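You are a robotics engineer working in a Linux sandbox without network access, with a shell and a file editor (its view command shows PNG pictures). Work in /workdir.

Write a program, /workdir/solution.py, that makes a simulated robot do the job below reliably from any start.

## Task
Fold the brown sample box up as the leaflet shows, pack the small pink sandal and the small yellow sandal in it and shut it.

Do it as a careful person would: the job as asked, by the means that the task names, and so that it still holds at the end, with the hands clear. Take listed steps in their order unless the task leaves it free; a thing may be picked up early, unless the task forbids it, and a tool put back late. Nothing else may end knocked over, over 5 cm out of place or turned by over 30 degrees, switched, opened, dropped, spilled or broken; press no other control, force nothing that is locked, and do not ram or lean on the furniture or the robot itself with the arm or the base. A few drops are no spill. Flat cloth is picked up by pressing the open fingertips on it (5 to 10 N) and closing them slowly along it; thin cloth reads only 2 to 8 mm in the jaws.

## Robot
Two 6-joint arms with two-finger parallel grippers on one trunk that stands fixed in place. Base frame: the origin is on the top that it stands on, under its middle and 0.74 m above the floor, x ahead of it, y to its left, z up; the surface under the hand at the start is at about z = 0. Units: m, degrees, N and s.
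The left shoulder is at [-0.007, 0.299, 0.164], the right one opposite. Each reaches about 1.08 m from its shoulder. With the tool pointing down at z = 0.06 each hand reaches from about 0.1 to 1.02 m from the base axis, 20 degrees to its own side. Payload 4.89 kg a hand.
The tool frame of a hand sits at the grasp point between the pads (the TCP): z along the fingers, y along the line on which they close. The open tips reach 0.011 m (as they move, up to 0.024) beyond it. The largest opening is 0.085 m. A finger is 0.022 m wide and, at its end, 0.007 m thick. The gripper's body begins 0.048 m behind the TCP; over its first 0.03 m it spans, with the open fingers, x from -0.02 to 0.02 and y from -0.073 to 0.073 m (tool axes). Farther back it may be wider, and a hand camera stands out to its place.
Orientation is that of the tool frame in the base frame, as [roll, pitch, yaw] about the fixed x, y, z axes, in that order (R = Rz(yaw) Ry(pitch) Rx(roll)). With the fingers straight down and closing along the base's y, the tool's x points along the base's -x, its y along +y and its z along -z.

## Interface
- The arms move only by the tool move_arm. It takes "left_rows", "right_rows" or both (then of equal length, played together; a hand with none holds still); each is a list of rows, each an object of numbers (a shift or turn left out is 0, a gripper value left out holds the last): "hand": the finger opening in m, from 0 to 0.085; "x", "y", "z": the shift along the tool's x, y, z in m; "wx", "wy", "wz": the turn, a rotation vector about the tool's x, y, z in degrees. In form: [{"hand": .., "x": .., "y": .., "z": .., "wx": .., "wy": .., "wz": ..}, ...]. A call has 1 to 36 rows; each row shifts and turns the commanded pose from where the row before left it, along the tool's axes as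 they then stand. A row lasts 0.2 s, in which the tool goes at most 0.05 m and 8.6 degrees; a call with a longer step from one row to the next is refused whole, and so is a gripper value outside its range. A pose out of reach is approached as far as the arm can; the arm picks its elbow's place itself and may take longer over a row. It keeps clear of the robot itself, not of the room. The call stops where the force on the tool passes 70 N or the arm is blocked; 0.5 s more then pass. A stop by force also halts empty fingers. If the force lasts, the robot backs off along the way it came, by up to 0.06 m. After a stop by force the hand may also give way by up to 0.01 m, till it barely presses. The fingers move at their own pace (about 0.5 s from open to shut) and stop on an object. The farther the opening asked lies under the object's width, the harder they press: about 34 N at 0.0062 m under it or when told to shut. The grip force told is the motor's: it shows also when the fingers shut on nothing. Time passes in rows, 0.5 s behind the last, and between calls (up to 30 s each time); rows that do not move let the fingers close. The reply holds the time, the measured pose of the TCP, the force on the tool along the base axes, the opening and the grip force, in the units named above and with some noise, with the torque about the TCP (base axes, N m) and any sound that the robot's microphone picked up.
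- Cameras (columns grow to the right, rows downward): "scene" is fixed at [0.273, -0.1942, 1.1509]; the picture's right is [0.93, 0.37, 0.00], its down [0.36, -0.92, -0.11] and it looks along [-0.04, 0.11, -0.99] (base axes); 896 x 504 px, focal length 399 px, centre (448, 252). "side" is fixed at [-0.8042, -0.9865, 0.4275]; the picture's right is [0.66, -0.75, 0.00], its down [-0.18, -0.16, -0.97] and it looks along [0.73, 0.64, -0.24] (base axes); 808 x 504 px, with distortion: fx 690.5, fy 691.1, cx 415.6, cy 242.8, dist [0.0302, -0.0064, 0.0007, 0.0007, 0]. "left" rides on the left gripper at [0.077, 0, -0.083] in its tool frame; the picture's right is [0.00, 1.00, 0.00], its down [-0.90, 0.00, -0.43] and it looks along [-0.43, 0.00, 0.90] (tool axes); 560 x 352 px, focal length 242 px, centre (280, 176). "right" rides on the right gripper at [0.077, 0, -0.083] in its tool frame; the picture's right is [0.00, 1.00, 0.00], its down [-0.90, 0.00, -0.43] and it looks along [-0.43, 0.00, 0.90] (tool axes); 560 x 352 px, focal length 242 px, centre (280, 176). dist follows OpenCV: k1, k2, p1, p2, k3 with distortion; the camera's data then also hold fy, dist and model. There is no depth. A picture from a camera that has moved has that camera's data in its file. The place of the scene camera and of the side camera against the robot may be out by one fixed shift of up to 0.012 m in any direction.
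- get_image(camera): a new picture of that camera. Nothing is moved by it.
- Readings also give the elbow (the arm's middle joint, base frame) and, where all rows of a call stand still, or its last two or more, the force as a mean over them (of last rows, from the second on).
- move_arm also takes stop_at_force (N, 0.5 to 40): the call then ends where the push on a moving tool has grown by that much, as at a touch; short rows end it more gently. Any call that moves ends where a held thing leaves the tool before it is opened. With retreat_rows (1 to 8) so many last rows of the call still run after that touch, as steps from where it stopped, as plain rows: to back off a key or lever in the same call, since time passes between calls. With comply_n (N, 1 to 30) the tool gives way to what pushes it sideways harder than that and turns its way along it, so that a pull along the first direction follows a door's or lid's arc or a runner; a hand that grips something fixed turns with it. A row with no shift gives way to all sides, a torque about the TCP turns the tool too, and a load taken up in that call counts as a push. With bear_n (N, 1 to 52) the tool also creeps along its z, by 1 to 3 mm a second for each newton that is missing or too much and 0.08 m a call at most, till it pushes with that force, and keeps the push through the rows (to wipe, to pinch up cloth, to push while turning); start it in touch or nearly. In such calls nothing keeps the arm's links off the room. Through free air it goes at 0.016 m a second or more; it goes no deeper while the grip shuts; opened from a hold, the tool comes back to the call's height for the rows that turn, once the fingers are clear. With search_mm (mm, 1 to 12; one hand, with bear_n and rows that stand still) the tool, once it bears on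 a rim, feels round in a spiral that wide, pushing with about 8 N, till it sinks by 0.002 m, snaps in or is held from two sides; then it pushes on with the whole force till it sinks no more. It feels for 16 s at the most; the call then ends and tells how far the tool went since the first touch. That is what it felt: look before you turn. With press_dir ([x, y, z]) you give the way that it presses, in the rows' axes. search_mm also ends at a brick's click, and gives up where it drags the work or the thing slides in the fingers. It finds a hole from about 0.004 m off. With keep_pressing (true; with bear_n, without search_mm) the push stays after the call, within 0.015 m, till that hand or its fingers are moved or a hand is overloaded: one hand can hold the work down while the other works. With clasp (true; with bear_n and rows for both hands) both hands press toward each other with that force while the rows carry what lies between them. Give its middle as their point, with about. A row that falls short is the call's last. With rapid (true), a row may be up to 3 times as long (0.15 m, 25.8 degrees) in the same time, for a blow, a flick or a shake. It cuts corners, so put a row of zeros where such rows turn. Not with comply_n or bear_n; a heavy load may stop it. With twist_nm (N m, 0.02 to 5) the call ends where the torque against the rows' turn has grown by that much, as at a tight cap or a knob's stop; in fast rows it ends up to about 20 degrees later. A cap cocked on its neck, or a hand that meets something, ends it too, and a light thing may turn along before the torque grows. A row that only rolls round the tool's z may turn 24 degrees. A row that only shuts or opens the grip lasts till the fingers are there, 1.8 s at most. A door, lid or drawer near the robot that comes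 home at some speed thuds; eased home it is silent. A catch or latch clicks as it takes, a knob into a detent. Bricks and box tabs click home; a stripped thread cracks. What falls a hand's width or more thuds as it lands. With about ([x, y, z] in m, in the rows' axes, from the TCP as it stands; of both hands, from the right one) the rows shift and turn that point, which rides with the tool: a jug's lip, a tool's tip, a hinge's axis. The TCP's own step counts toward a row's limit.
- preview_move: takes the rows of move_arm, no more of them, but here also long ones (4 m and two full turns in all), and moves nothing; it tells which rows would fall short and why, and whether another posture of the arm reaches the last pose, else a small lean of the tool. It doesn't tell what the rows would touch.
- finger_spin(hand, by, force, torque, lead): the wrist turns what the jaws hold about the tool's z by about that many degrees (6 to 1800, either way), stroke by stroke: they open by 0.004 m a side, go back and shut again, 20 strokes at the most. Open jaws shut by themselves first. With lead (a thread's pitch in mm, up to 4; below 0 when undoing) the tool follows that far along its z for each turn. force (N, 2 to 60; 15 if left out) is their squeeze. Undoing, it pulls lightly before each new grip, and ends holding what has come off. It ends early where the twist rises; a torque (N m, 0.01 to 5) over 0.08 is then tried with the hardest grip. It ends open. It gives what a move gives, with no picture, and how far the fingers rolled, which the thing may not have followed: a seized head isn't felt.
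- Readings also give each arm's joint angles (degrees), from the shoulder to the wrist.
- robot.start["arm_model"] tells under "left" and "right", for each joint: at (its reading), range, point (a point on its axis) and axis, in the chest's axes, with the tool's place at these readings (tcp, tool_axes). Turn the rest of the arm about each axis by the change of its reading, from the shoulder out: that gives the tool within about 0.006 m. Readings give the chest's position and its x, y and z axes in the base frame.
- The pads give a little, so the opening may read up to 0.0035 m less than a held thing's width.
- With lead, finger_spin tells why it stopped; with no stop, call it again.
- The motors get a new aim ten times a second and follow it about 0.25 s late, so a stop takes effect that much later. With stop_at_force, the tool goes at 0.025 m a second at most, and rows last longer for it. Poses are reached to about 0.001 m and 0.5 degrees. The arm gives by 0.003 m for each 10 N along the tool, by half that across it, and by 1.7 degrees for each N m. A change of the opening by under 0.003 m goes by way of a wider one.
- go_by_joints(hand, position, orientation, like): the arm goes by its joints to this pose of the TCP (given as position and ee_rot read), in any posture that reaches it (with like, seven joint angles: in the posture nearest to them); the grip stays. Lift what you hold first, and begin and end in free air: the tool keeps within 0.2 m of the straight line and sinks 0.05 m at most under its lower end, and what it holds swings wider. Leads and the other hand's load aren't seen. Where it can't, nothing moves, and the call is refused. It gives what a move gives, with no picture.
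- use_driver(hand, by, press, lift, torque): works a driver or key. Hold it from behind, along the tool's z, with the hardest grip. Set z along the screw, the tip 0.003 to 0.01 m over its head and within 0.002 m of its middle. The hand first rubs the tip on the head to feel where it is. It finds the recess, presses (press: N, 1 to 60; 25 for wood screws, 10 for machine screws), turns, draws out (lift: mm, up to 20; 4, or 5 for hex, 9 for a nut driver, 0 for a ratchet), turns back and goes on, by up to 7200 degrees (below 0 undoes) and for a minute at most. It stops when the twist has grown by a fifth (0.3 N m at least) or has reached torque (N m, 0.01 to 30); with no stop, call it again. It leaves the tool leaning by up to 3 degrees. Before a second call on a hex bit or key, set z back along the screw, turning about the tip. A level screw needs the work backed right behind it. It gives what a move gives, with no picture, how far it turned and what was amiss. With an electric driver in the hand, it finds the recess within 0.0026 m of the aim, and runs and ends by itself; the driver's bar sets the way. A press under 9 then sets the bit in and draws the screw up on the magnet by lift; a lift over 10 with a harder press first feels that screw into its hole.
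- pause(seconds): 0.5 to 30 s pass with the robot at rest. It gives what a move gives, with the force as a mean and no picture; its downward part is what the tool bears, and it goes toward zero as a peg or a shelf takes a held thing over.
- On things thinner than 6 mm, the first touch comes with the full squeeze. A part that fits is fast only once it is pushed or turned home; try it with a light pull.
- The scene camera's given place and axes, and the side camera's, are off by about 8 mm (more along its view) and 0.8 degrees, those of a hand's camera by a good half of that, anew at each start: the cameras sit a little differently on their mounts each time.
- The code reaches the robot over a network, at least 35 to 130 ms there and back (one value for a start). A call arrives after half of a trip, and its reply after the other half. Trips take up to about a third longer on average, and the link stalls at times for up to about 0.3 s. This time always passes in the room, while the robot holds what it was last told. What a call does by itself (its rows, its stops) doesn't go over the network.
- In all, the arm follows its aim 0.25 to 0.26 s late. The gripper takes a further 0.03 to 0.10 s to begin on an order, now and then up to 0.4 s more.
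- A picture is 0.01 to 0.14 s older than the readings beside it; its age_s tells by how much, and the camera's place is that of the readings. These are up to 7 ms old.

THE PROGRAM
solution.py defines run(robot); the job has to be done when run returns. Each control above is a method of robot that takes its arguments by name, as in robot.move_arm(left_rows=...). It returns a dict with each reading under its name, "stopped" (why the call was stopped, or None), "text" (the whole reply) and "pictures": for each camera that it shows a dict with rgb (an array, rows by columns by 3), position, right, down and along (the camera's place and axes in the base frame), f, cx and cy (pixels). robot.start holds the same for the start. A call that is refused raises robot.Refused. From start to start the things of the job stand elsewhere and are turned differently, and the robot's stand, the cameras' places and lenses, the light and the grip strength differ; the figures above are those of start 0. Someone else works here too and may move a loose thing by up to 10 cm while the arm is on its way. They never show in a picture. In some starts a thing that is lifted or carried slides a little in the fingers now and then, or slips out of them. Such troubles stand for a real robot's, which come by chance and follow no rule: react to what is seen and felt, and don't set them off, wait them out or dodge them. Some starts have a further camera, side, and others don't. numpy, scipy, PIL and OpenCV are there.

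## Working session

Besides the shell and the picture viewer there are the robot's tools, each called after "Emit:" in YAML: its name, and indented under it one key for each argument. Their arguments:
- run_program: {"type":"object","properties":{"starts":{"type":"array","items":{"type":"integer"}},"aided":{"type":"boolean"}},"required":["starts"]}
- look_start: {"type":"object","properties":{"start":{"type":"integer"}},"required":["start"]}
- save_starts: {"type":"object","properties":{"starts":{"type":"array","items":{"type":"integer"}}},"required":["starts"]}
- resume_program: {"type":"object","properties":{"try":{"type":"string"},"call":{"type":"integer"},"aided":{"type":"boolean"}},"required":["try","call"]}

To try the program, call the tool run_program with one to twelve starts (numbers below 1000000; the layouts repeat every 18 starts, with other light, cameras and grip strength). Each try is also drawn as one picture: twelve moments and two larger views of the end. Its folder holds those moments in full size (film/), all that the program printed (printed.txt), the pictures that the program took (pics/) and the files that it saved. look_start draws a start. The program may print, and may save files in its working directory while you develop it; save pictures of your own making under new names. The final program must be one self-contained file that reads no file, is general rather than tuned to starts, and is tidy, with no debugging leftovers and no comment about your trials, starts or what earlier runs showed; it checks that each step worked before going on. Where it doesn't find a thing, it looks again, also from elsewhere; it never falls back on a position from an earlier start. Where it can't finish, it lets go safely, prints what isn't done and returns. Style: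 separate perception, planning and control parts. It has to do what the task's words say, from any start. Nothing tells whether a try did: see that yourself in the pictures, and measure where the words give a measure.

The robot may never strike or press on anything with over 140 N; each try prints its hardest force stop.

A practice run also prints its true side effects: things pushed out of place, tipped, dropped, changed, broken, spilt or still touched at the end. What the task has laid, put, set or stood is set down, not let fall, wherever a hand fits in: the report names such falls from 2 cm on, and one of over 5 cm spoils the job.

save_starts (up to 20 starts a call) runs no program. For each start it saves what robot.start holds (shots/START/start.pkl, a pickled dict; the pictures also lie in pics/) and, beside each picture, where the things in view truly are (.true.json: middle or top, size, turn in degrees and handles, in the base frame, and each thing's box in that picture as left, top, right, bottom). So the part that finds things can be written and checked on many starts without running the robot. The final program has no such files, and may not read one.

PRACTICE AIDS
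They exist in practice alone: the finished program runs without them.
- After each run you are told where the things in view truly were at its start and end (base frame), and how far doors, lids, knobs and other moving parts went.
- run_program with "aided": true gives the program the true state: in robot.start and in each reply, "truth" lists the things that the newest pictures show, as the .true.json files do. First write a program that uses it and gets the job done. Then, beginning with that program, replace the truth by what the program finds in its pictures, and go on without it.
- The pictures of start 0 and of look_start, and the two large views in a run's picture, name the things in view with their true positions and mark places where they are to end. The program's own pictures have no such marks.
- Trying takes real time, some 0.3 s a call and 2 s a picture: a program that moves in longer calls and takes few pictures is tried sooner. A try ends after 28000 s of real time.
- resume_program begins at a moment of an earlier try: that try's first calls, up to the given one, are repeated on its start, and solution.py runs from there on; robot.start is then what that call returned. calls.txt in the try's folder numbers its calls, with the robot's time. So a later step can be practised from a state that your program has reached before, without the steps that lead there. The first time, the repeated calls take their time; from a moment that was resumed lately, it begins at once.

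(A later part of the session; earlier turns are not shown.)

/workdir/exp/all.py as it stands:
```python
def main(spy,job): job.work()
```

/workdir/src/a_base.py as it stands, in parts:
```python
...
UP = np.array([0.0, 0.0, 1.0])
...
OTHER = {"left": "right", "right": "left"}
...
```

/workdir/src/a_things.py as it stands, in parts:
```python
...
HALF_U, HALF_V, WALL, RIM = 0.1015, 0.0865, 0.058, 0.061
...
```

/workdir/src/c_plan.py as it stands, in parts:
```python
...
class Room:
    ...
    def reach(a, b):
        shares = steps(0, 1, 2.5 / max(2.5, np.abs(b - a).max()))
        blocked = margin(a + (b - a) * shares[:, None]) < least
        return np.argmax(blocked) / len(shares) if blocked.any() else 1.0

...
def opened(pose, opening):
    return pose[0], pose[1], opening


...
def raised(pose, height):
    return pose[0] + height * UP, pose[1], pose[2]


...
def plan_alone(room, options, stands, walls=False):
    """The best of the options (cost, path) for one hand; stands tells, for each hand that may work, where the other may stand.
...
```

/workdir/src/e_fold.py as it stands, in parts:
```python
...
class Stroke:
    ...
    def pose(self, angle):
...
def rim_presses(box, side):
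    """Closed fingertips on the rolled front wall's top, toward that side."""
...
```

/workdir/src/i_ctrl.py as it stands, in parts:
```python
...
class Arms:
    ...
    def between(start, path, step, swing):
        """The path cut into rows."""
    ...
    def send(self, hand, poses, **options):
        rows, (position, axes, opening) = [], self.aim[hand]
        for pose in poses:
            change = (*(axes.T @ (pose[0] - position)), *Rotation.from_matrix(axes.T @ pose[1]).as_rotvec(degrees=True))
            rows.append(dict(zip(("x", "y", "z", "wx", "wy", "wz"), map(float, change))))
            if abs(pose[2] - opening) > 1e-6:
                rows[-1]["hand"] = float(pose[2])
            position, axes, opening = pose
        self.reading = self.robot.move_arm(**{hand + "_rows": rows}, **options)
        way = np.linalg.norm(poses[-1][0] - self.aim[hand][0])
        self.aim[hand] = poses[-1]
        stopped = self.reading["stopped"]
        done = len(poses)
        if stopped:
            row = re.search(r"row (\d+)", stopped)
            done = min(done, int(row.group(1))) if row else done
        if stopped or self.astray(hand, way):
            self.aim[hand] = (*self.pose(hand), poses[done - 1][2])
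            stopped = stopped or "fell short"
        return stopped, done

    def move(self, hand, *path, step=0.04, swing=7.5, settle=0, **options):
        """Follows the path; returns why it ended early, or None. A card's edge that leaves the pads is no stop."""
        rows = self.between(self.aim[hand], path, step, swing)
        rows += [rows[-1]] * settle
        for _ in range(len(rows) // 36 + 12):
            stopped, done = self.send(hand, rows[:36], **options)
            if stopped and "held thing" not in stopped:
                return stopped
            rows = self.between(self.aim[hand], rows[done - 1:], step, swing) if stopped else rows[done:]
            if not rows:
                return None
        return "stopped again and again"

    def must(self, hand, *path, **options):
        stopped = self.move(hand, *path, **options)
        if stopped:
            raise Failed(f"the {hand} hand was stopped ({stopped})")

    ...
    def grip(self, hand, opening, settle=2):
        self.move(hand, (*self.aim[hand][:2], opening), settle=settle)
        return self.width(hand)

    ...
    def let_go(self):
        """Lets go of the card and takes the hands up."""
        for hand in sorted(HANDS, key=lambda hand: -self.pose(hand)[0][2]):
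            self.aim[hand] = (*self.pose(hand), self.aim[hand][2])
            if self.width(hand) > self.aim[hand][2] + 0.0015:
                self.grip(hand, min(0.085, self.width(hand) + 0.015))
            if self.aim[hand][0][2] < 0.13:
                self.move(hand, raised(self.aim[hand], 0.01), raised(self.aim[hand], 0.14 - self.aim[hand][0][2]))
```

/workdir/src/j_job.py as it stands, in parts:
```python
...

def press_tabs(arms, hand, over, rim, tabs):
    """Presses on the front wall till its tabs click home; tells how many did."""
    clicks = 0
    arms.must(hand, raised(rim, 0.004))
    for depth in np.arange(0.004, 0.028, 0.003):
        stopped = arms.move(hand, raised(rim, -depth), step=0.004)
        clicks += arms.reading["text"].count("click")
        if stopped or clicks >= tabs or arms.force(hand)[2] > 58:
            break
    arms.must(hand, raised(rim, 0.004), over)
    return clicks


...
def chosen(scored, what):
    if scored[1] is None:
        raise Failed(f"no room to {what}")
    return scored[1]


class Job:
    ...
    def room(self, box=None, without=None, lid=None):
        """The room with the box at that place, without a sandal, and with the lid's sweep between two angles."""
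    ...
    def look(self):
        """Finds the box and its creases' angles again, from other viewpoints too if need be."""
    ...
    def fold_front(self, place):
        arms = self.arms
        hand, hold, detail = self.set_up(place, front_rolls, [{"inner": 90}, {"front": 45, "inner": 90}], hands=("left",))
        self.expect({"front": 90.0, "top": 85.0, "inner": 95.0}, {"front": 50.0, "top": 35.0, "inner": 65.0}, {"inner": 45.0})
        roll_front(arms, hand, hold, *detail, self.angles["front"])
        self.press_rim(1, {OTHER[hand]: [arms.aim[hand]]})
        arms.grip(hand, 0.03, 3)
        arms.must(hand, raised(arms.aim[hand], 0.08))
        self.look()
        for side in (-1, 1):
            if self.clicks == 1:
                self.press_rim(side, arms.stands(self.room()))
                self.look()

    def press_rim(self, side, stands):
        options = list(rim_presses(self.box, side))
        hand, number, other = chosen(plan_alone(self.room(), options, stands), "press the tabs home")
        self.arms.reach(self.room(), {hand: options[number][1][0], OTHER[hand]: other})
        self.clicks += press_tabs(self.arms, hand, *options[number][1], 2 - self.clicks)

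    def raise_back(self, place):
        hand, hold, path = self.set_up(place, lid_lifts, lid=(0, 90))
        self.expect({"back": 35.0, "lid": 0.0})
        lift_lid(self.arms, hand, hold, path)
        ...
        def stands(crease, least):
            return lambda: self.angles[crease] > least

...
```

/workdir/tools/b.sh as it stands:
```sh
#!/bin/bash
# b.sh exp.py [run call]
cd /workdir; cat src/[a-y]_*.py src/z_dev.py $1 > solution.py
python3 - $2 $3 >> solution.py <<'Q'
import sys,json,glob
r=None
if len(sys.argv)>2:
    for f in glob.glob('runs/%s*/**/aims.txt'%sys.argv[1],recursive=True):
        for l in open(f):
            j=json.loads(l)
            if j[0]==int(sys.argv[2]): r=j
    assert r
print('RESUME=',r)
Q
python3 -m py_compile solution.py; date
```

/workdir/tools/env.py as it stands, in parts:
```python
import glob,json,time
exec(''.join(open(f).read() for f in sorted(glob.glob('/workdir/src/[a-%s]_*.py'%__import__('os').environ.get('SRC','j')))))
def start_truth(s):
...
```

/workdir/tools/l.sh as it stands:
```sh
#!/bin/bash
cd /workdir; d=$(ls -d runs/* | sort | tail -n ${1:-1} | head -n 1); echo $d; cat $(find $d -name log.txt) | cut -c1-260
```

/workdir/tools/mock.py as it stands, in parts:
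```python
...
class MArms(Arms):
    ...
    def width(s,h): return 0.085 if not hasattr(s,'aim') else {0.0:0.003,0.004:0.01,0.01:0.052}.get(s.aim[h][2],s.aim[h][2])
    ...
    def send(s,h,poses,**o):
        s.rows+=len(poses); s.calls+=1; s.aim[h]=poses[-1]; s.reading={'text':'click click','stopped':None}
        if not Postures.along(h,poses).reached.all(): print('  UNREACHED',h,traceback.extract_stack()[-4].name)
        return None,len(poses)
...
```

```bash
cd /workdir; tools/l.sh
```

```text
runs/065_start0
STEP roll the front wall in #172 t0 03:43:04 (161,-130,-3.9) [-0.1 -0.4 0.0]
pair 0.016 ('left', 0, 343) 2.9s
pair 0.016 ('left', 0, 343) 0.2s
 #173 reach l 9 [-22 224 115] F [ 0 -1 -1] w0.0 [0 0] 0  lbe=94 lfe=88 ls=87 rbe=94 rfe=88 rs=86
 #174 reach r 36 [ 51 -42 106] F [-1  0  0] w0.1 [0 0] 0  
 #175 reach r 1 [ 51 -42 106] F [ 0  0 -1] w0.1 [0 0] 0  
FIT #178 t338 (160,-129,-3.9) [-0.6 1.0 -0.0] 257 26 [0.2 0.4 0.1]  ls=87/87 lfe=91/88 lbe=93/94 rs=87/86 rfe=90/88 rbe=90/94 0.2s
 #179 pin r 2 [ 30 -27  34] F [0 0 1] w0.1 [ 1 -1] 0  
 #180 pin r 3 [ 31 -27  28] F [-9  0 28] w0.1 [ 1 -1] 0  
 #181 pin r 1 [ 31 -27  28] F [-13  -1  42] w0.1 [ 1 -1] 0  
 #182 prise_edge l 5 [-20 219  32] F [-1  0  0] w0.0 [ 1 -1] 0  
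 #183 prise_edge l 3 [-18 218  24] F [-3  2  7] w0.0 [ 1 -1] 0  
 #184 prise_edge l 2 [-18 210  24] F [1 5 8] w0.0 [ 1 -1] 0  
 #185 prise_edge l 1 [-18 210  24] F [ 0 17 13] w0.0 [ 1 -1] 0  
 #186 prise_edge l 10 [-18 173  74] F [-1  9 13] w0.0 [ 2 -2] 1  iw=58 wt=11
 #187 raise_panel l 6 [-19 221  32] F [-1  0  0] w0.0 [ 2 -2] 1  iw=26 wt=2
 #188 raise_panel l 11 [-17 168  62] F [-1  3  1] w0.0 [ 2 -2] 1  fw=3 iw=68 wt=13
 #189 roll_front l 15 [-17  54  92] F [0 1 4] w0.0 [ 2 -2] 1  fw=90 iw=76 lfe=90 rfe=90
 #190 roll_front l 19 [-17  73  67] F [ 0  0 -2] w26.5 [ 2 -3] 1  fw=89 iw=127 ls=88 rs=88 wt=9 stopped in row 16 (left hand): the held thing left the tool; the commanded pose is now the measured one
 #191 roll_front l 5 [-18  77  56] F [ 2 -3 11] w19.7 [ 2 -1] 0  fw=90 iw=132 wt=25
 #192 roll_front l 4 [-18  80  53] F [2 2 6] w13.6 [ 2 -1] 0  iw=127 ls=89 rs=89 wt=43
 #193 unpin r 4 [ 48 -41 118] F [ 0  0 -2] w0.1 [ 0 -3] 0  iw=122 wt=57
PRINT Trouble with the step 'roll the front wall in': the right hand was stopped (fell short)
 #194 let_go r 2 [ 48 -41 141] F [0 0 0] w0.1 [ 0 -3] 0  iw=121 wt=59
 #195 let_go l 3 [-19  80  51] F [0 1 2] w25.1 [0 3] 0  fw=89 iw=112 lbe=93 rbe=93 wt=43
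 #196 let_go l 3 [-20  82 139] F [0 0 1] w25.1 [ 0 14] 0 13 bw=2 fw=88 iw=110 lid=2 wt=40
FIT #199 t370 (151,-110,-2.1) [-10.2 3.9 1.7] 131 136 [0.3 1.7 0.2] UNSOUND fw=91/88 wt=85/40 iw=95/110 ls=83/89 lfe=91/90 lbe=93/93 rs=86/89 rfe=90/90 rbe=90/93 1.6s
 #200 reach l 12 [105 436 300] F [ 0  0 -2] w9.1 [131 355] 4 1 bw=-7 fw=90 iw=121 rlw=-1 wt=58
 #201 reach r 19 [-28  17 327] F [1 0 0] w0.1 [131 355] 4  bw=-4 iw=120 wt=59
FIT #203 t379 (150,-128,-2.2) [-164.6 -344.4 -2.2] 65 407 [0.5 9.9 0.2] UNSOUND fw=90/90 wt=85/59 iw=95/120 bw=0/-4 ls=83/89 lfe=91/90 lbe=93/93 rs=86/89 rfe=90/90 rbe=90/93 2.3s
 #204 reach r 14 [ -9 -16 326] F [ 0  0 -1] w0.1 [131 355] 4  
FIT #206 t385 (286,9,57.7) [-28.9 -207.3 57.7] 16 412 [6.7 4.6 1.6] UNSOUND fw=48/90 wt=35/59 iw=65/120 bw=0/-4 ls=87/89 lfe=91/90 lbe=93/93 rs=87/89 rfe=90/90 rbe=90/93 1.9s
 #207 reach l 24 [185 211 343] F [ 8 -2  1] w56.6 [128 135] -70 13 bw=-2 iw=122 lid=-4 wt=57 stopped in row 20 (left hand): the force on the tool passed its limit at 79 N (the readings are from after the stop); the commanded pose is now the measured one
EXC Failed('the left hand was stopped (stopped in row 20 (left hand): the force on the tool passed its limit at 79 N (the readings are from after the stop); the commanded pose is now the measured one)') [('run', 1864), ('main', 1867), ('work', 1767), ('persist
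END #207 t393 03:45:02 bw=-2 fw=90 iw=122 lbe=93 lfe=90 lid=-4 ls=89 rbe=93 rfe=90 rlw=-1 rs=89 wt=57
```

```bash
cd /workdir; cat > tools/sub.py <<'E'
def sub(f,a,b):
    f='/workdir/src/'+f+'.py'; s=open(f).read(); assert s.count(a)==1,(f,a,s.count(a)); open(f,'w').write(s.replace(a,b))
E
python3 - <<'E'
exec(open('tools/sub.py').read())
sub('i_ctrl','''        stopped = self.reading["stopped"]
        done = len(poses)
        if stopped:
            row''','''        stopped, done = self.reading["stopped"], len(poses)
        if stopped:
            self.aim[OTHER[hand]] = (*self.pose(OTHER[hand]), self.aim[OTHER[hand]][2])
            row''')
sub('i_ctrl','''        rows = self.between(self.aim[hand], path, step, swing)
        rows += [rows[-1]] * settle
''','''        rows, hold = self.between(self.aim[hand], path, step, swing), self.aim[OTHER[hand]]
        rows += [rows[-1]] * settle
''')
sub('i_ctrl','''                return stopped
            rows =''','''                return stopped
            if stopped:
                self.send(OTHER[hand], [hold])
            rows =''')
sub('i_ctrl','''            self.aim[hand] = (*self.pose(hand), self.aim[hand][2])
            if self.width(hand) > self.aim[hand][2] + 0.0015:
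                self.grip(hand, min(0.085, self.width(hand) + 0.015))
            if self.aim[hand][0][2] < 0.13:
                self.move(hand, raised(self.aim[hand], 0.01), raised(self.aim[hand], 0.14 - self.aim[hand][0][2]))
''','''            low = self.aim[hand] = (*self.pose(hand), self.aim[hand][2])
            if low[0][2] > 0.13 and self.width(hand) < low[2] + 0.0015:
                continue
            rise = [raised(low, 0.01), raised(low, max(0.03, 0.15 - low[0][2]))]
            if self.width(hand) < 0.0012:
                self.move(hand, *rise)
                continue
            for opening in (np.clip(self.width(hand) + 0.008, 0.055, 0.085), 0.085):
                self.move(hand, (*low[:2], self.aim[hand][2]), step=0.02)
                self.grip(hand, opening, 3)
                self.move(hand, *[opened(pose, opening) for pose in rise], step=0.02)
                if opening == 0.085 or self.grip(hand, 0.0, 3) < 0.0012:
                    break
''')
sub('j_job','''def press_tabs(arms, hand, over, rim, tabs):
    """Presses on the front wall till its tabs click home; tells how many did."""''','''def press_tabs(arms, hand, rim, tabs):
    """Presses on the front wall till its tabs click home, and stays on it lightly; tells how many did."""''')
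sub('j_job','''    arms.must(hand, raised(rim, 0.004), over)
    return clicks''','''    arms.must(hand, (arms.pose(hand)[0] - 0.003 * UP, *rim[1:]))
    return clicks''')
sub('j_job','''        self.press_rim(1, {OTHER[hand]: [arms.aim[hand]]})
        arms.grip(hand, 0.03, 3)
        arms.must(hand, raised(arms.aim[hand], 0.08))
        self.look()
        for side in (-1, 1):
            if self.clicks == 1:
                self.press_rim(side, arms.stands(self.room()))
                self.look()

    def press_rim(self, side, stands):
        options = list(rim_presses(self.box, side))
        hand, number, other = chosen(plan_alone(self.room(), options, stands), "press the tabs home")
        self.arms.reach(self.room(), {hand: options[number][1][0], OTHER[hand]: other})
        self.clicks += press_tabs(self.arms, hand, *options[number][1], 2 - self.clicks)
''','''        self.press_rim(1, {OTHER[hand]: [arms.aim[hand]]})
        for side in (-1, 1):
            if self.clicks == 1:
                self.press_rim(side, arms.stands(self.room()))

    def press_rim(self, side, stands):
        """Presses the front wall home on one side; the other hand, if it holds the wall, lets go meanwhile."""
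        arms, options = self.arms, list(rim_presses(self.box, side))
        hand, number, other = chosen(plan_alone(self.room(), options, stands), "press the tabs home")
        over, rim = options[number][1]
        arms.reach(self.room(), {hand: over, OTHER[hand]: other})
        self.clicks += press_tabs(arms, hand, rim, 2 - self.clicks)
        if other[0][2] < RIM:
            arms.grip(OTHER[hand], 0.035, 3)
            arms.must(OTHER[hand], raised(arms.aim[OTHER[hand]], 0.08), step=0.02)
        arms.must(hand, raised(rim, 0.008), over)
        self.look()
''')
E
tools/b.sh exp/all.py 064 172
```

```text
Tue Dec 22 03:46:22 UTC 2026
```

Emit:
resume_program:
  try: "064_start0"
  call: 172
  aided: true

```text
start 0: the program ran to its end; ended at 664 s after 221 calls; force stops 0; side effects: none; picture: runs/066_start0/film.png
truly, at the start (base frame, m): brown sample box middle [0.153, -0.208, 0.002], turned -178.0 degrees; small pink sandal middle [0.058, 0.243, 0.015], turned 25.0 degrees; brown sample box inside top [0.153, -0.21, 0.003], turned -178.0 degrees; small yellow sandal middle [0.193, 0.066, 0.015], turned -149.0 degrees; box leaflet middle [0.609, -0.33, 0.133], turned -93.0 degrees; grey t-shirt middle [0.43, -0.019, 0.047]; folded teal t-shirt middle [0.467, -0.724, 0.029], turned -89.0 degrees; folded teal t-shirt middle [0.484, -0.719, 0.009], turned -91.0 degrees; brown sample box left lid wing middle [0.28, -0.434, 0.002], turned to 0.0 degrees (shut 90.0, open 0.0); jewel stud middle [0.438, 0.234, 0.022], turned 0.0 degrees; brown sample box left back ear middle [0.287, -0.317, 0.002], turned to 0.0 degrees (shut 90.0, open 0.0); low glitter strap middle [0.524, 0.302, 0.025], turned 0.0 degrees; tall silver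 strap middle [0.47, 0.302, 0.034], turned 0.0 degrees; brown sample box left front ear middle [0.28, -0.092, 0.002], turned to -0.0 degrees (shut 90.0, open 0.0)
truly, at the end (base frame, m): brown sample box middle [0.189, -0.131, 0.002], turned -143.0 degrees; small pink sandal middle [0.217, -0.115, 0.018], turned -54.0 degrees; brown sample box inside top [0.19, -0.132, 0.003], turned -143.0 degrees; small yellow sandal middle [0.165, -0.147, 0.018], turned 126.0 degrees; brown sample box wall top middle [0.139, -0.064, 0.06], turned to 80.8 degrees (shut 90.0, open 0.0); brown sample box front wall middle [0.137, -0.061, 0.031], turned to 89.6 degrees (shut 90.0, open 0.0); brown sample box inner wall middle [0.141, -0.067, 0.032], turned to 98.4 degrees (shut 90.0, open 0.0); brown sample box left back ear middle [0.295, -0.153, 0.031], turned to 93.8 degrees (shut 90.0, open 0.0); brown sample box left front ear middle [0.197, -0.021, 0.031], turned to 89.6 degrees (shut 90.0, open 0.0); brown sample box back wall middle [0.257, -0.223, 0.009], turned to 15.6 degrees (shut 90.0, open 0.0); brown sample box right back ear middle [0.179, -0.239, 0.031], turned to 93.5 degrees (shut 90.0, open 0.0); brown sample box left side middle [0.27, -0.07, 0.031], turned to 89.9 degrees (shut 90.0, open 0.0); brown sample box right front ear middle [0.08, -0.107, 0.031], turned to 89.6 degrees (shut 90.0, open 0.0); brown sample box right side middle [0.107, -0.191, 0.031], turned to 88.8 degrees (shut 90.0, open 0.0); brown sample box left lid wing middle [0.401, -0.251, 0.051], turned to 84.8 degrees (shut 90.0, open 0.0); brown sample box lid middle [0.322, -0.31, 0.029], turned to -7.4 degrees (shut 90.0, open 0.0)
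truly, parts that move: brown sample box left lid wing turns from 90 (shut) to 0 (open) degrees: 0 at the start, 0 to 172 on the way, 84.8 at the end; brown sample box left back ear turns from 90 (shut) to 0 (open) degrees: 0 at the start, 0 to 93.9 on the way, 93.8 at the end; brown sample box left front ear turns from 90 (shut) to 0 (open) degrees: -0 at the start, -0 to 90.9 on the way, 89.6 at the end; brown sample box right back ear turns from 90 (shut) to 0 (open) degrees: 93.6 at the start, 93 to 93.7 on the way, 93.5 at the end; brown sample box right side turns from 90 (shut) to 0 (open) degrees: 86.3 at the start, 86.3 to 88.9 on the way, 88.8 at the end; brown sample box back wall turns from 90 (shut) to 0 (open) degrees: -0 at the start, -0.8 to 71 on the way, 15.6 at the end; brown sample box lid flap turns from 90 (shut) to 0 (open) degrees: -0 at the start, -0 to 122.5 on the way, 6.5 at the end; brown sample box right front ear turns from 90 (shut) to 0 (open) degrees: 87.6 at the start, 87.6 to 90.9 on the way, 89.6 at the end
Trouble with the step 'raise the back wall': the left hand was stopped (stopped in row 13 (right hand): the arm was blocked; the commanded pose is now the measured one)
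```

```bash
cd /workdir; tools/l.sh
```

```text
runs/066_start0
STEP roll the front wall in #172 t0 03:46:37 (161,-130,-3.9) [-0.1 -0.4 0.0]
pair 0.016 ('left', 0, 343) 0.4s
pair 0.016 ('left', 0, 343) 0.2s
 #173 reach l 9 [-22 225 115] F [0 0 1] w0.0 [0 0] 0  lbe=94 lfe=88 ls=87 rbe=94 rfe=88 rs=86
 #174 reach r 36 [ 51 -42 105] F [0 0 0] w0.0 [0 0] 0  
 #175 reach r 1 [ 51 -42 105] F [0 0 0] w0.0 [0 0] 0  
FIT #178 t335 (161,-129,-3.9) [-0.5 0.6 0.0] 258 13 [0.2 0.5 0.1]  ls=86/87 lfe=91/88 lbe=93/94 rs=87/86 rfe=90/88 rbe=90/94 0.2s
 #179 pin r 2 [ 31 -28  34] F [ 0 -1  0] w0.0 [ 1 -1] 0  
 #180 pin r 3 [ 31 -28  28] F [-9 -1 26] w0.0 [ 1 -1] 0  
 #181 pin r 2 [ 31 -28  28] F [-13  -1  43] w0.0 [ 1 -1] 0  
 #182 prise_edge l 5 [-20 218  33] F [-1  1  0] w0.0 [ 1 -1] 0  
 #183 prise_edge l 3 [-18 218  24] F [-3  2  7] w0.0 [ 1 -1] 0  
 #184 prise_edge l 2 [-18 211  24] F [-2  6  8] w0.0 [ 1 -1] 0  
 #185 prise_edge l 1 [-18 210  24] F [ 1 16 14] w0.0 [ 1 -1] 0  
 #186 prise_edge l 10 [-18 173  74] F [-2  9 14] w0.0 [ 2 -2] 1  iw=60 wt=10
 #187 raise_panel l 6 [-19 222  32] F [0 0 0] w0.0 [ 2 -2] 1  iw=27 wt=2
 #188 raise_panel l 11 [-17 168  62] F [0 3 1] w0.0 [ 2 -2] 1  fw=3 iw=70 wt=12
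 #189 roll_front l 15 [-18  53  92] F [1 2 5] w0.0 [ 2 -2] 1  fw=90 iw=77 lfe=90 rfe=90
 #190 roll_front l 19 [-17  77  51] F [ 0 -8  6] w17.3 [ 2 -2] 1  iw=129 ls=88 rs=88 wt=34
 #191 roll_front l 4 [-17  80  49] F [0 3 4] w11.2 [ 2 -2] 1  iw=124 ls=89 rs=89 wt=51
 #192 unpin r 4 [ 45 -42 107] F [ 0  0 -1] w0.0 [ 2 -3] 0  iw=122 wt=58
 #193 reach r 33 [ 92  80 114] F [1 0 0] w0.0 [ 2 -3] 0  iw=120 wt=59
 #194 press_tabs r 1 [93 80 89] F [0 0 0] w0.0 [ 2 -4] 0  
 #195 press_tabs r 2 [93 80 85] F [ 1  0 12] w0.0 [ 2 -4] 0  
 #196 press_tabs r 1 [93 80 85] F [ 0 -3 20] w0.0 [ 2 -4] 0  wt=60
 #197 press_tabs r 1 [93 80 85] F [-3 -2 31] w0.0 [ 2 -4] 0  
 #198 press_tabs r 1 [93 80 85] F [-6 -2 37] w0.0 [ 2 -4] 0  iw=119
 #199 press_tabs r 1 [94 80 84] F [-7 -1 44] w0.0 [ 2 -4] 0  iw=116 wt=63
 #200 press_tabs r 1 [93 79 82] F [-9 -4 50] w0.0 [ 2 -4] 0  bw=-1 iw=99 wt=82 heard: click, click
 #201 press_tabs r 1 [93 79 83] F [-1  2  8] w0.0 [ 3 -3] 0  
 #202 press_rim l 4 [-16  80  48] F [ 0  0 -1] w35.4 [ 3 -3] 0  iw=98 wt=81
 #203 press_rim l 4 [-18  80 128] F [0 0 0] w35.4 [ 3 -3] 0  
 #204 press_rim r 2 [ 91  81 118] F [1 0 1] w0.0 [ 3 -3] 0  
sandal pink (113,257,-163.0) [55.8 -10.6 172.0] (0.015, 0)
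FIT #207 t380 (162,-133,-3.5) [-1.3 -0.3 0.7] 240 2 [0.3 0.3 0.1]  fw=88/90 wt=85/81 iw=95/98 ls=88/89 lfe=91/90 lbe=96/94 rs=90/89 rfe=90/90 rbe=90/94 0.6s
STEP fold the left wing #207 t380 03:47:49 (162,-133,-3.5) [-1.3 -0.3 0.7]
pair 0.026 ('left', 4, 814) 0.9s
 #208 reach r 15 [ 216 -274  301] F [0 1 0] w0.0 [1 0] 0  
 #209 reach l 14 [119   0 110] F [0 0 0] w70.1 [1 0] 0  
FIT #212 t389 (163,-133,-3.5) [0.3 -0.1 0.7] 238 1 [0.2 0.7 0.1]  fw=89/90 wt=85/81 iw=95/98 ls=89/89 lfe=91/90 lbe=96/94 rs=89/89 rfe=90/90 rbe=95/94 0.2s
 #213 carry l 2 [119   1  50] F [-1  1  0] w70.1 [0 0] 0  
 #214 carry l 5 [102   1  51] F [0 1 0] w2.9 [1 0] 0  ls=90
 #215 carry l 8 [102  -2  51] F [0 0 6] w2.9 [ 1 -2] 0  rbe=93
 #216 carry l 6 [119   0 123] F [0 1 0] w70.0 [ 1 -2] 0  
pair 0.026 ('left', 4, 814) 0.9s
 #217 reach r 14 [ -58 -329   97] F [1 0 0] w0.0 [ 1 -2] 0  
 #218 reach l 7 [ 161 -218  115] F [ 0  1 -1] w0.0 [ 1 -2] 0  
FIT #221 t404 (162,-192,45.1) [-0.4 -0.4 -0.2] 260 5 [0.4 0.4 0.1]  fw=89/90 wt=85/81 iw=95/98 ls=90/90 lfe=91/90 lbe=96/94 rs=90/89 rfe=90/90 rbe=95/93 0.1s
 #222 pin r 2 [ -56 -284   32] F [0 0 0] w0.0 [0 0] 0  
 #223 pin r 3 [ -56 -285   27] F [ 1  2 25] w0.0 [0 0] 0  
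 #224 pin r 2 [ -56 -285   27] F [ 5  3 40] w0.0 [0 0] 0  
 #225 prise_edge l 5 [ 163 -218   29] F [ 0  0 -1] w0.0 [0 0] 0  
 #226 prise_edge l 3 [ 157 -218   24] F [ 2 -1  4] w0.0 [0 0] 0  
 #227 prise_edge l 1 [ 157 -218   24] F [2 1 5] w0.0 [0 0] 0  
 #228 prise_edge l 2 [ 152 -217   24] F [10  1  5] w0.0 [0 0] 0  
 #229 prise_edge l 1 [ 151 -217   24] F [13  0  6] w0.0 [0 0] 0  
 #230 prise_edge l 10 [ 121 -216   69] F [ 9  1 11] w0.0 [-1  0] 0  llw=66
 #231 raise_panel l 5 [ 160 -218   30] F [ 1 -1  0] w0.0 [-1  0] 0  llw=30
 #232 raise_panel l 11 [ 112 -216   55] F [ 4  0 -1] w0.0 [-1  0] 0  llw=89
 #233 fold_over l 20 [  57 -217   32] F [ 3 -2 10] w0.0 [-1  0] 0  llw=172
 #234 fold_over l 13 [ 139 -217  114] F [-1  0  1] w0.0 [-1  0] 0  llw=93
 #235 unpin r 4 [ -56 -323   99] F [ 0  0 -1] w0.0 [-1  0] 0  
FIT #238 t430 (161,-192,45.3) [-0.6 -0.1 -0.0] 273 3 [0.4 0.4 0.1]  fw=89/90 wt=85/81 iw=95/98 ls=90/90 llw=95/93 lfe=91/90 lbe=96/94 rs=90/89 rfe=90/90 rbe=95/93 0.4s
STEP fold the flap #238 t430 03:49:03 (161,-192,45.3) [-0.6 -0.1 -0.0]
pair 0.02 ('right', 5, 298) 0.5s
pair 0.02 ('right', 5, 298) 0.2s
 #239 reach r 9 [  31 -371  114] F [1 0 0] w0.0 [1 0] 0  
 #240 reach l 8 [  63 -151  106] F [0 0 0] w0.0 [1 0] 0  
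FIT #243 t436 (162,-193,45.4) [-0.1 -1.2 0.0] 238 7 [0.6 0.5 0.2]  fw=88/90 wt=85/81 iw=95/98 ls=91/90 llw=94/93 lfe=91/90 lbe=96/94 rs=90/89 rfe=90/90 rbe=95/93 0.2s
 #244 pin l 2 [  44 -165   34] F [0 0 0] w0.0 [0 1] 0  
 #245 pin l 3 [  45 -165   29] F [-2  6 15] w0.0 [0 1] 0  
 #246 pin l 2 [  45 -165   28] F [ 0 10 34] w0.0 [0 1] 0  
 #247 pin l 1 [  45 -165   28] F [ 0 12 38] w0.0 [0 1] 0  
 #248 prise_edge r 5 [  25 -371   31] F [1 0 0] w0.0 [0 1] 0  
 #249 prise_edge r 3 [  32 -369   24] F [-3  1  6] w0.0 [0 1] 0  
 #250 prise_edge r 2 [  32 -362   24] F [ 0 -1  4] w0.0 [0 1] 0  
 #251 prise_edge r 1 [  32 -360   24] F [ -1 -10   2] w0.0 [0 1] 0  
 #252 prise_edge r 1 [  32 -360   24] F [ -1 -13   6] w0.0 [0 1] 0  
 #253 prise_edge r 10 [  32 -333   67] F [ -4 -11  14] w0.0 [0 1] 0  lf=62
 #254 raise_panel r 5 [  32 -371   30] F [-1  0  0] w0.0 [0 1] 0  lf=28
 #255 raise_panel r 11 [  32 -325   56] F [ 2 -3  1] w0.0 [0 1] 0  lf=85
 #256 fold_over r 12 [  32 -298   52] F [-1 -4  0] w0.0 [0 1] 0  lf=122
 #257 fold_over r 8 [  32 -350  116] F [ 1 -1  0] w0.0 [0 1] 0  lf=63
 #258 unpin l 4 [  64 -153  108] F [0 1 0] w0.0 [0 1] 0  
FIT #261 t460 (161,-193,45.5) [-0.6 -0.8 0.1] 224 7 [0.6 0.6 0.2]  fw=89/90 wt=85/81 iw=95/98 lf=62/63 ls=90/90 llw=94/93 lfe=91/90 lbe=96/94 rs=90/89 rfe=90/90 rbe=95/93 0.5s
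STEP fold the right wing #261 t460 03:49:59 (161,-193,45.5) [-0.6 -0.8 0.1]
pair 0.017 ('right', 5, 442) 1.3s
 #262 reach l 8 [117   2 110] F [ 0 -1  0] w70.0 [1 1] -1  
FIT #265 t464 (161,-192,45.2) [0.3 -0.3 -0.3] 235 2 [0.6 0.6 0.1]  fw=89/90 wt=85/81 iw=95/98 lf=62/63 ls=90/90 llw=94/93 lfe=91/90 lbe=96/94 rs=90/89 rfe=90/90 rbe=94/93 0.1s
 #266 carry l 2 [117   1  51] F [-1  0  0] w70.0 [0 0] 0  
 #267 carry l 5 [101   0  54] F [0 0 1] w2.7 [-1  0] 0  
 #268 carry l 4 [102  -2  55] F [ 0 -1  0] w2.7 [ 0 -2] 0  
 #269 carry l 6 [116   0 124] F [ 0  0 -1] w69.7 [ 0 -2] 0  
pair 0.017 ('right', 5, 442) 1.1s
 #270 reach r 11 [-158 -269  114] F [0 0 0] w0.0 [ 0 -2] 0  
 #271 reach l 10 [  63 -157  108] F [0 0 0] w0.2 [ 0 -2] 0  
FIT #274 t478 (158,-195,64.8) [1.1 -0.2 -0.3] 176 11 [0.6 0.4 0.1]  fw=89/90 wt=85/81 iw=95/98 lf=63/63 ls=91/90 llw=92/93 lfe=91/90 lbe=96/94 rs=89/89 rfe=90/90 rbe=94/93 0.2s
 #275 pin l 2 [  56 -179   34] F [0 0 0] w0.2 [-1  0] 0  
 #276 pin l 3 [  56 -179   28] F [ 3  2 14] w0.2 [-1  0] 0  
 #277 pin l 2 [  56 -179   27] F [ 5  8 32] w0.2 [-1  0] 0  
 #278 pin l 1 [  55 -179   27] F [ 7 12 38] w0.2 [-1  0] 0  
 #279 prise_edge r 5 [-161 -267   30] F [0 0 0] w0.0 [-1  0] 0  
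 #280 prise_edge r 3 [-158 -268   24] F [-3  3  8] w0.0 [-1  0] 0  
 #281 prise_edge r 2 [-151 -270   24] F [-5  0  6] w0.0 [-1  0] 0  
 #282 prise_edge r 1 [-150 -270   24] F [-15  -2   5] w0.0 [-1  0] 0  
 #283 prise_edge r 10 [-119 -270   69] F [-11   1  16] w0.0 [-1  0] 0  rlw=67
 #284 raise_panel r 5 [-161 -267   31] F [0 1 0] w0.0 [-1  0] 0  rlw=31
 #285 raise_panel r 11 [-114 -269   56] F [-4  0 -1] w0.0 [-1  0] 0  rlw=86
 #286 fold_over r 20 [ -60 -268   32] F [-5  2 16] w0.0 [-1  0] 0  rlw=172
 #287 fold_over r 13 [-142 -266  114] F [ 0 -1  0] w0.0 [-1  0] 0  rlw=93
 #288 unpin l 4 [  60 -159  103] F [1 0 0] w0.2 [-1  0] 0  
FIT #291 t503 (158,-196,64.8) [0.7 -0.8 -0.2] 204 8 [0.5 0.4 0.1]  fw=89/90 wt=85/81 iw=95/98 lf=64/63 ls=92/90 llw=92/93 lfe=91/90 lbe=96/94 rs=90/89 rlw=93/93 rfe=90/90 rbe=94/93 0.7s
STEP raise the back wall #291 t503 03:51:23 (158,-196,64.8) [0.7 -0.8 -0.2]
pair 0.01 ('left', 4, 680) 1.6s
 #292 reach l 10 [117  27 112] F [ 0 -1  0] w70.5 [-1  1] 0  
FIT #295 t509 (157,-196,64.8) [-0.1 0.2 -0.2] 224 2 [0.3 0.3 0.1]  fw=90/90 wt=85/81 iw=95/98 lf=63/63 ls=90/90 llw=91/93 lfe=91/90 lbe=96/94 rs=89/89 rlw=94/93 rfe=90/90 rbe=93/93 0.2s
 #296 carry l 2 [119  35  50] F [1 0 0] w70.5 [0 0] 0  
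 #297 carry l 5 [100  32  53] F [-1 -1 -1] w3.0 [-1  0] 0  
 #298 carry l 5 [99 32 52] F [-1  1  4] w3.0 [-2  0] 0  
 #299 carry l 6 [116  32 121] F [ 1 -1 -1] w69.9 [-2  0] 0  llw=92
pair 0.01 ('left', 4, 680) 1.2s
 #300 reach l 8 [  97 -264   90] F [0 0 0] w40.0 [-2  0] 0  
 #301 reach r 30 [-48  32 108] F [1 1 0] w0.0 [-2  0] 0  
FIT #304 t527 (188,-131,37.1) [-0.1 0.3 0.0] 220 6 [0.6 0.5 0.1]  fw=91/90 wt=85/81 iw=95/98 lf=62/63 ls=91/90 llw=92/92 lfe=91/90 lbe=96/94 rs=89/89 rlw=92/93 rfe=90/90 rbe=94/93 0.1s
 #305 pin r 2 [-53  37  29] F [0 0 0] w0.0 [0 0] 0  
 #306 pin r 3 [-51  37  26] F [-7 -5 26] w0.0 [0 0] 0  
 #307 pin r 1 [-52  37  26] F [-10  -2  35] w0.0 [0 0] 0  
 #308 lift_lid l 2 [  96 -246   36] F [-1  0  1] w40.0 [0 0] 0  
 #309 pinch l 4 [  97 -245   36] F [ 2 -1  1] w2.8 [0 0] 0  llw=90
 #310 lift_lid l 35 [100 -69 167] F [1 0 0] w3.2 [-10  23] 8 1 bw=71 lf=6 lid=-1 llw=85 rbe=94 the right forearm leant on something, up to 28 N stopped in row 13 (right hand): the arm was blocked; the commanded pose is now the measured one
PRINT Trouble with the step 'raise the back wall': the left hand was stopped (stopped in row 13 (right hand): the arm was blocked; the commanded pose is now the measured one)
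 #311 let_go l 1 [100 -69 167] F [ 2 -1  0] w3.2 [-10  23] 7 1 
 #312 let_go l 4 [100 -69 167] F [0 0 0] w54.9 [-12  24] 7  bw=19 lid=-6
 #313 let_go l 2 [101 -69 197] F [0 1 0] w54.9 [-12  24] 7  
 #314 let_go l 4 [101 -69 197] F [-1 -1  0] w0.0 [-12  24] 7  
 #315 let_go r 4 [-51  38 145] F [0 0 1] w0.0 [-12  24] 7  
FIT #318 t543 (165,-118,44.1) [1.7 -0.3 0.1] 215 37 [1.  0.7 0.3]  fw=90/90 wt=85/81 iw=95/98 bw=19/19 lid=-6/-6 lf=62/6 ls=92/90 llw=91/85 lfe=91/90 lbe=96/94 rs=87/89 rlw=93/93 rfe=90/90 rbe=94/94 0.4s
STEP pack the yellow sandal #318 t543 03:52:33 (165,-118,44.1) [1.7 -0.3 0.1]
FIT #321 t543 (165,-118,44.2) [1.5 0.1 0.2] 212 37 [0.9 0.7 0.3]  fw=90/90 wt=85/81 iw=95/98 bw=19/19 lid=-6/-6 lf=62/6 ls=92/90 llw=88/85 lfe=91/90 lbe=96/94 rs=87/89 rlw=93/93 rfe=90/90 rbe=94/94 0.2s
transfer 0.006 (('right', (180, 0, 0)), '(143,-142,134.2)') 0.0s
 #322 reach l 13 [389 202 306] F [1 0 0] w0.0 [-1  0] 0  
 #323 reach r 28 [251  83 149] F [0 0 0] w72.1 [-1  0] 0  
sandal yellow (269,133,-30.0) [-1.7 -1.0 0.0] (0.015, 0)
 #325 move_sandal r 6 [257  87  25] F [0 0 0] w72.1 [-1  0] 0  
 #326 move_sandal r 4 [257  87  25] F [0 0 0] w53.4 [-1  0] 0  
 #327 carry_sandal r 5 [258  86 151] F [0 0 0] w53.4 [-1  0] 0  
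 #328 reach r 22 [-35  18 150] F [ 0  1 -1] w52.8 [-1  0] 0  
 #329 carry_sandal r 5 [-31  21  50] F [-1  1 -2] w52.8 [-1  0] 0  
 #330 carry_sandal r 3 [-30  19  31] F [-1  1  3] w52.9 [-1 -2] 0  
 #331 move_sandal r 4 [-30  19  30] F [ 0  0 -1] w61.5 [-1 -2] 0  
 #332 move_sandal r 4 [-28  21 151] F [1 0 0] w61.5 [-1 -2] 0  
sandal yellow (145,-141,133.0) [-0.8 1.1 -1.0] (0.018, 0)
FIT #336 t570 (165,-121,44.4) [-1.3 -0.4 0.4] 187 19 [0.7 0.7 0.2]  fw=89/90 wt=85/81 iw=95/98 bw=19/19 lid=-6/-6 lf=62/6 ls=90/90 llw=85/85 lfe=91/90 lbe=95/94 rs=90/89 rlw=95/93 rfe=90/90 rbe=95/94 0.2s
STEP pack the pink sandal #336 t570 03:53:12 (165,-121,44.4) [-1.3 -0.4 0.4]
FIT #339 t570 (165,-121,44.4) [-1.5 -0.4 0.4] 185 19 [0.6 0.7 0.2]  fw=89/90 wt=85/81 iw=95/98 bw=20/19 lid=-6/-6 lf=62/6 ls=89/90 llw=83/85 lfe=91/90 lbe=96/94 rs=90/89 rlw=96/93 rfe=90/90 rbe=95/94 0.1s
transfer -0.012 (('left', (0, -34, 9)), '(190,-100,-45.6)') 0.1s
 #340 reach r 21 [ -68 -348  301] F [1 1 0] w0.0 [1 0] 0  
 #341 reach l 23 [181 321 156] F [0 1 0] w72.5 [1 0] 0  
sandal pink (58,242,26.0) [-0.4 -0.9 1.0] (0.015, 0)
 #343 move_sandal l 6 [186 328  30] F [0 0 0] w72.5 [1 0] 0  
 #344 move_sandal l 4 [186 328  31] F [0 0 0] w51.3 [1 0] 0  
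 #345 carry_sandal l 5 [187 329 155] F [ 0  0 -1] w51.3 [1 0] 0  
 #346 reach l 11 [ 29 -12 158] F [ 0 -1  0] w51.3 [1 0] 0  
 #347 carry_sandal l 5 [ 29 -13  56] F [0 0 0] w51.3 [1 0] 0  
 #348 carry_sandal l 3 [ 30 -14  36] F [0 0 0] w51.3 [1 0] 0  
 #349 move_sandal l 4 [ 30 -14  36] F [-1  1  1] w59.9 [1 0] 0  
 #350 move_sandal l 4 [ 30 -13 158] F [-1  0  0] w59.9 [1 0] 0  
sandal pink (193,-101,-50.0) [0.7 -0.3 -3.0] (0.018, 0)
FIT #354 t595 (167,-121,44.3) [-0.5 -1.4 0.3] 230 59 [0.6 0.7 0.2] UNSOUND fw=89/90 wt=85/81 iw=95/98 bw=19/19 lid=-6/-6 lf=62/6 ls=90/90 llw=84/85 lfe=91/90 lbe=96/94 rs=89/89 rlw=95/93 rfe=90/90 rbe=95/94 0.4s
 #355 reach l 32 [390 206 302] F [-1 -1 -1] w0.0 [1 0] 0  
 #356 reach r 10 [ -9  10 327] F [ 0 -1  0] w0.0 [1 0] 0  
FIT #358 t605 (166,-121,44.4) [-0.8 -1.2 0.4] 391 58 [0.6 0.6 0.2]  fw=88/90 wt=85/81 iw=95/98 bw=19/19 lid=-6/-6 lf=63/6 ls=89/90 llw=83/85 lfe=91/90 lbe=96/94 rs=89/89 rlw=93/93 rfe=90/90 rbe=95/94 0.2s
STEP shut the lid #358 t605 03:53:53 (166,-121,44.4) [-0.8 -1.2 0.4]
pair 0.004 ('right', 12, 81) 0.4s
 #359 reach r 7 [119  28 111] F [0 0 0] w70.3 [1 1] 0  
FIT #362 t608 (165,-121,44.3) [-1.1 -0.4 0.3] 169 15 [0.2 0.2 0.2]  fw=89/90 wt=85/81 iw=95/98 bw=19/19 lid=-6/-6 lf=63/6 ls=90/90 llw=83/85 lfe=91/90 lbe=96/94 rs=89/89 rlw=95/93 rfe=90/90 rbe=96/94 0.2s
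 #363 carry r 2 [118  29  53] F [0 0 1] w70.3 [1 0] 0  
 #364 carry r 5 [100  29  52] F [-1  0  1] w2.6 [-1  0] 1  bw=20 iw=99
 #365 carry r 3 [100  29  52] F [-2  1  4] w3.0 [-2  1] 0  
 #366 carry r 6 [118  31 119] F [-1  0  0] w70.0 [-2  1] 0  
pair 0.004 ('right', 12, 81) 0.4s
 #367 reach r 13 [  23 -360  156] F [0 0 1] w0.1 [-2  1] 0  
 #368 reach l 20 [144  89 153] F [1 2 0] w0.0 [-2  1] 0  
FIT #371 t624 (188,-131,36.7) [-0.3 -1.0 -0.3] 251 64 [0.4 0.4 0.1] UNSOUND fw=89/90 wt=85/81 iw=95/99 bw=20/20 lid=-6/-6 lf=63/6 ls=90/90 llw=85/85 lfe=91/90 lbe=96/94 rs=89/89 rlw=95/93 rfe=90/90 rbe=95/94 0.6s
 #372 reach l 19 [-15  11 327] F [0 0 0] w0.0 [-2  1] 0  
FIT #374 t629 (188,-131,36.7) [-0.3 -0.9 -0.3] 401 63 [0.4 0.4 0.1]  fw=89/90 wt=85/81 iw=95/99 bw=20/20 lid=-6/-6 lf=65/6 ls=90/90 llw=84/85 lfe=91/90 lbe=96/94 rs=89/89 rlw=95/93 rfe=90/90 rbe=95/94 0.2s
 #375 reach l 19 [146  89 152] F [0 1 0] w0.0 [0 1] 0  
 #376 pin l 2 [100  85  91] F [0 1 0] w0.0 [0 1] 0  
 #377 pin l 2 [100  85  87] F [-2  2 19] w0.0 [0 1] 0  rfe=91
 #378 pin l 1 [100  84  87] F [-1  9 26] w0.0 [0 1] 0  iw=98 lfe=91
 #379 push_lid r 22 [ 24 -30 160] F [0 0 0] w0.1 [0 1] 0  bw=16
 #380 push_lid r 8 [ 24 -58 125] F [ 0 -1  0] w84.9 [1 0] 0  lid=-7
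 #381 push_lid r 7 [ 25 -60  76] F [-1  0 -1] w84.9 [ 1 -1] 0  
 #382 unpin l 4 [137  89 156] F [0 0 0] w0.0 [ 1 -1] 0  lfe=90 rfe=90
 #383 reach l 13 [ 26 134 139] F [0 1 0] w0.0 [ 1 -1] 0  
 #384 tuck_flap l 2 [ 22 136  90] F [0 1 0] w0.0 [ 1 -1] 0  
 #385 tuck_flap l 9 [25 90 90] F [-1  0  0] w0.0 [ 1 -1] 0  
 #386 tuck_flap r 6 [ 24 -61  61] F [0 0 1] w84.9 [ 1 -1] 0  
 #387 tuck_flap l 4 [ 24 137 141] F [ 0  0 -1] w0.0 [ 1 -1] 0  
 #388 tuck_flap r 9 [ 24 -60  44] F [0 0 0] w84.9 [ 1 -1] 0  
 #389 tuck_flap r 4 [ 27 -66 146] F [0 0 0] w84.9 [ 1 -1] 0  
FIT #393 t664 (188,-130,36.5) [-0.3 0.9 -0.5] 242 41 [0.4 0.4 0.2]  fw=89/90 wt=85/81 iw=95/98 bw=95/16 lid=92/-7 lf=88/6 ls=90/90 llw=85/85 lfe=91/90 lbe=96/94 rs=89/89 rlw=95/93 rfe=90/90 rbe=95/94 0.8s
END #393 t664 03:55:02 bw=16 fw=90 iw=98 lbe=94 lf=6 lfe=90 lid=-7 llw=85 ls=90 rbe=94 rfe=90 rlw=93 rs=89 wt=81
```

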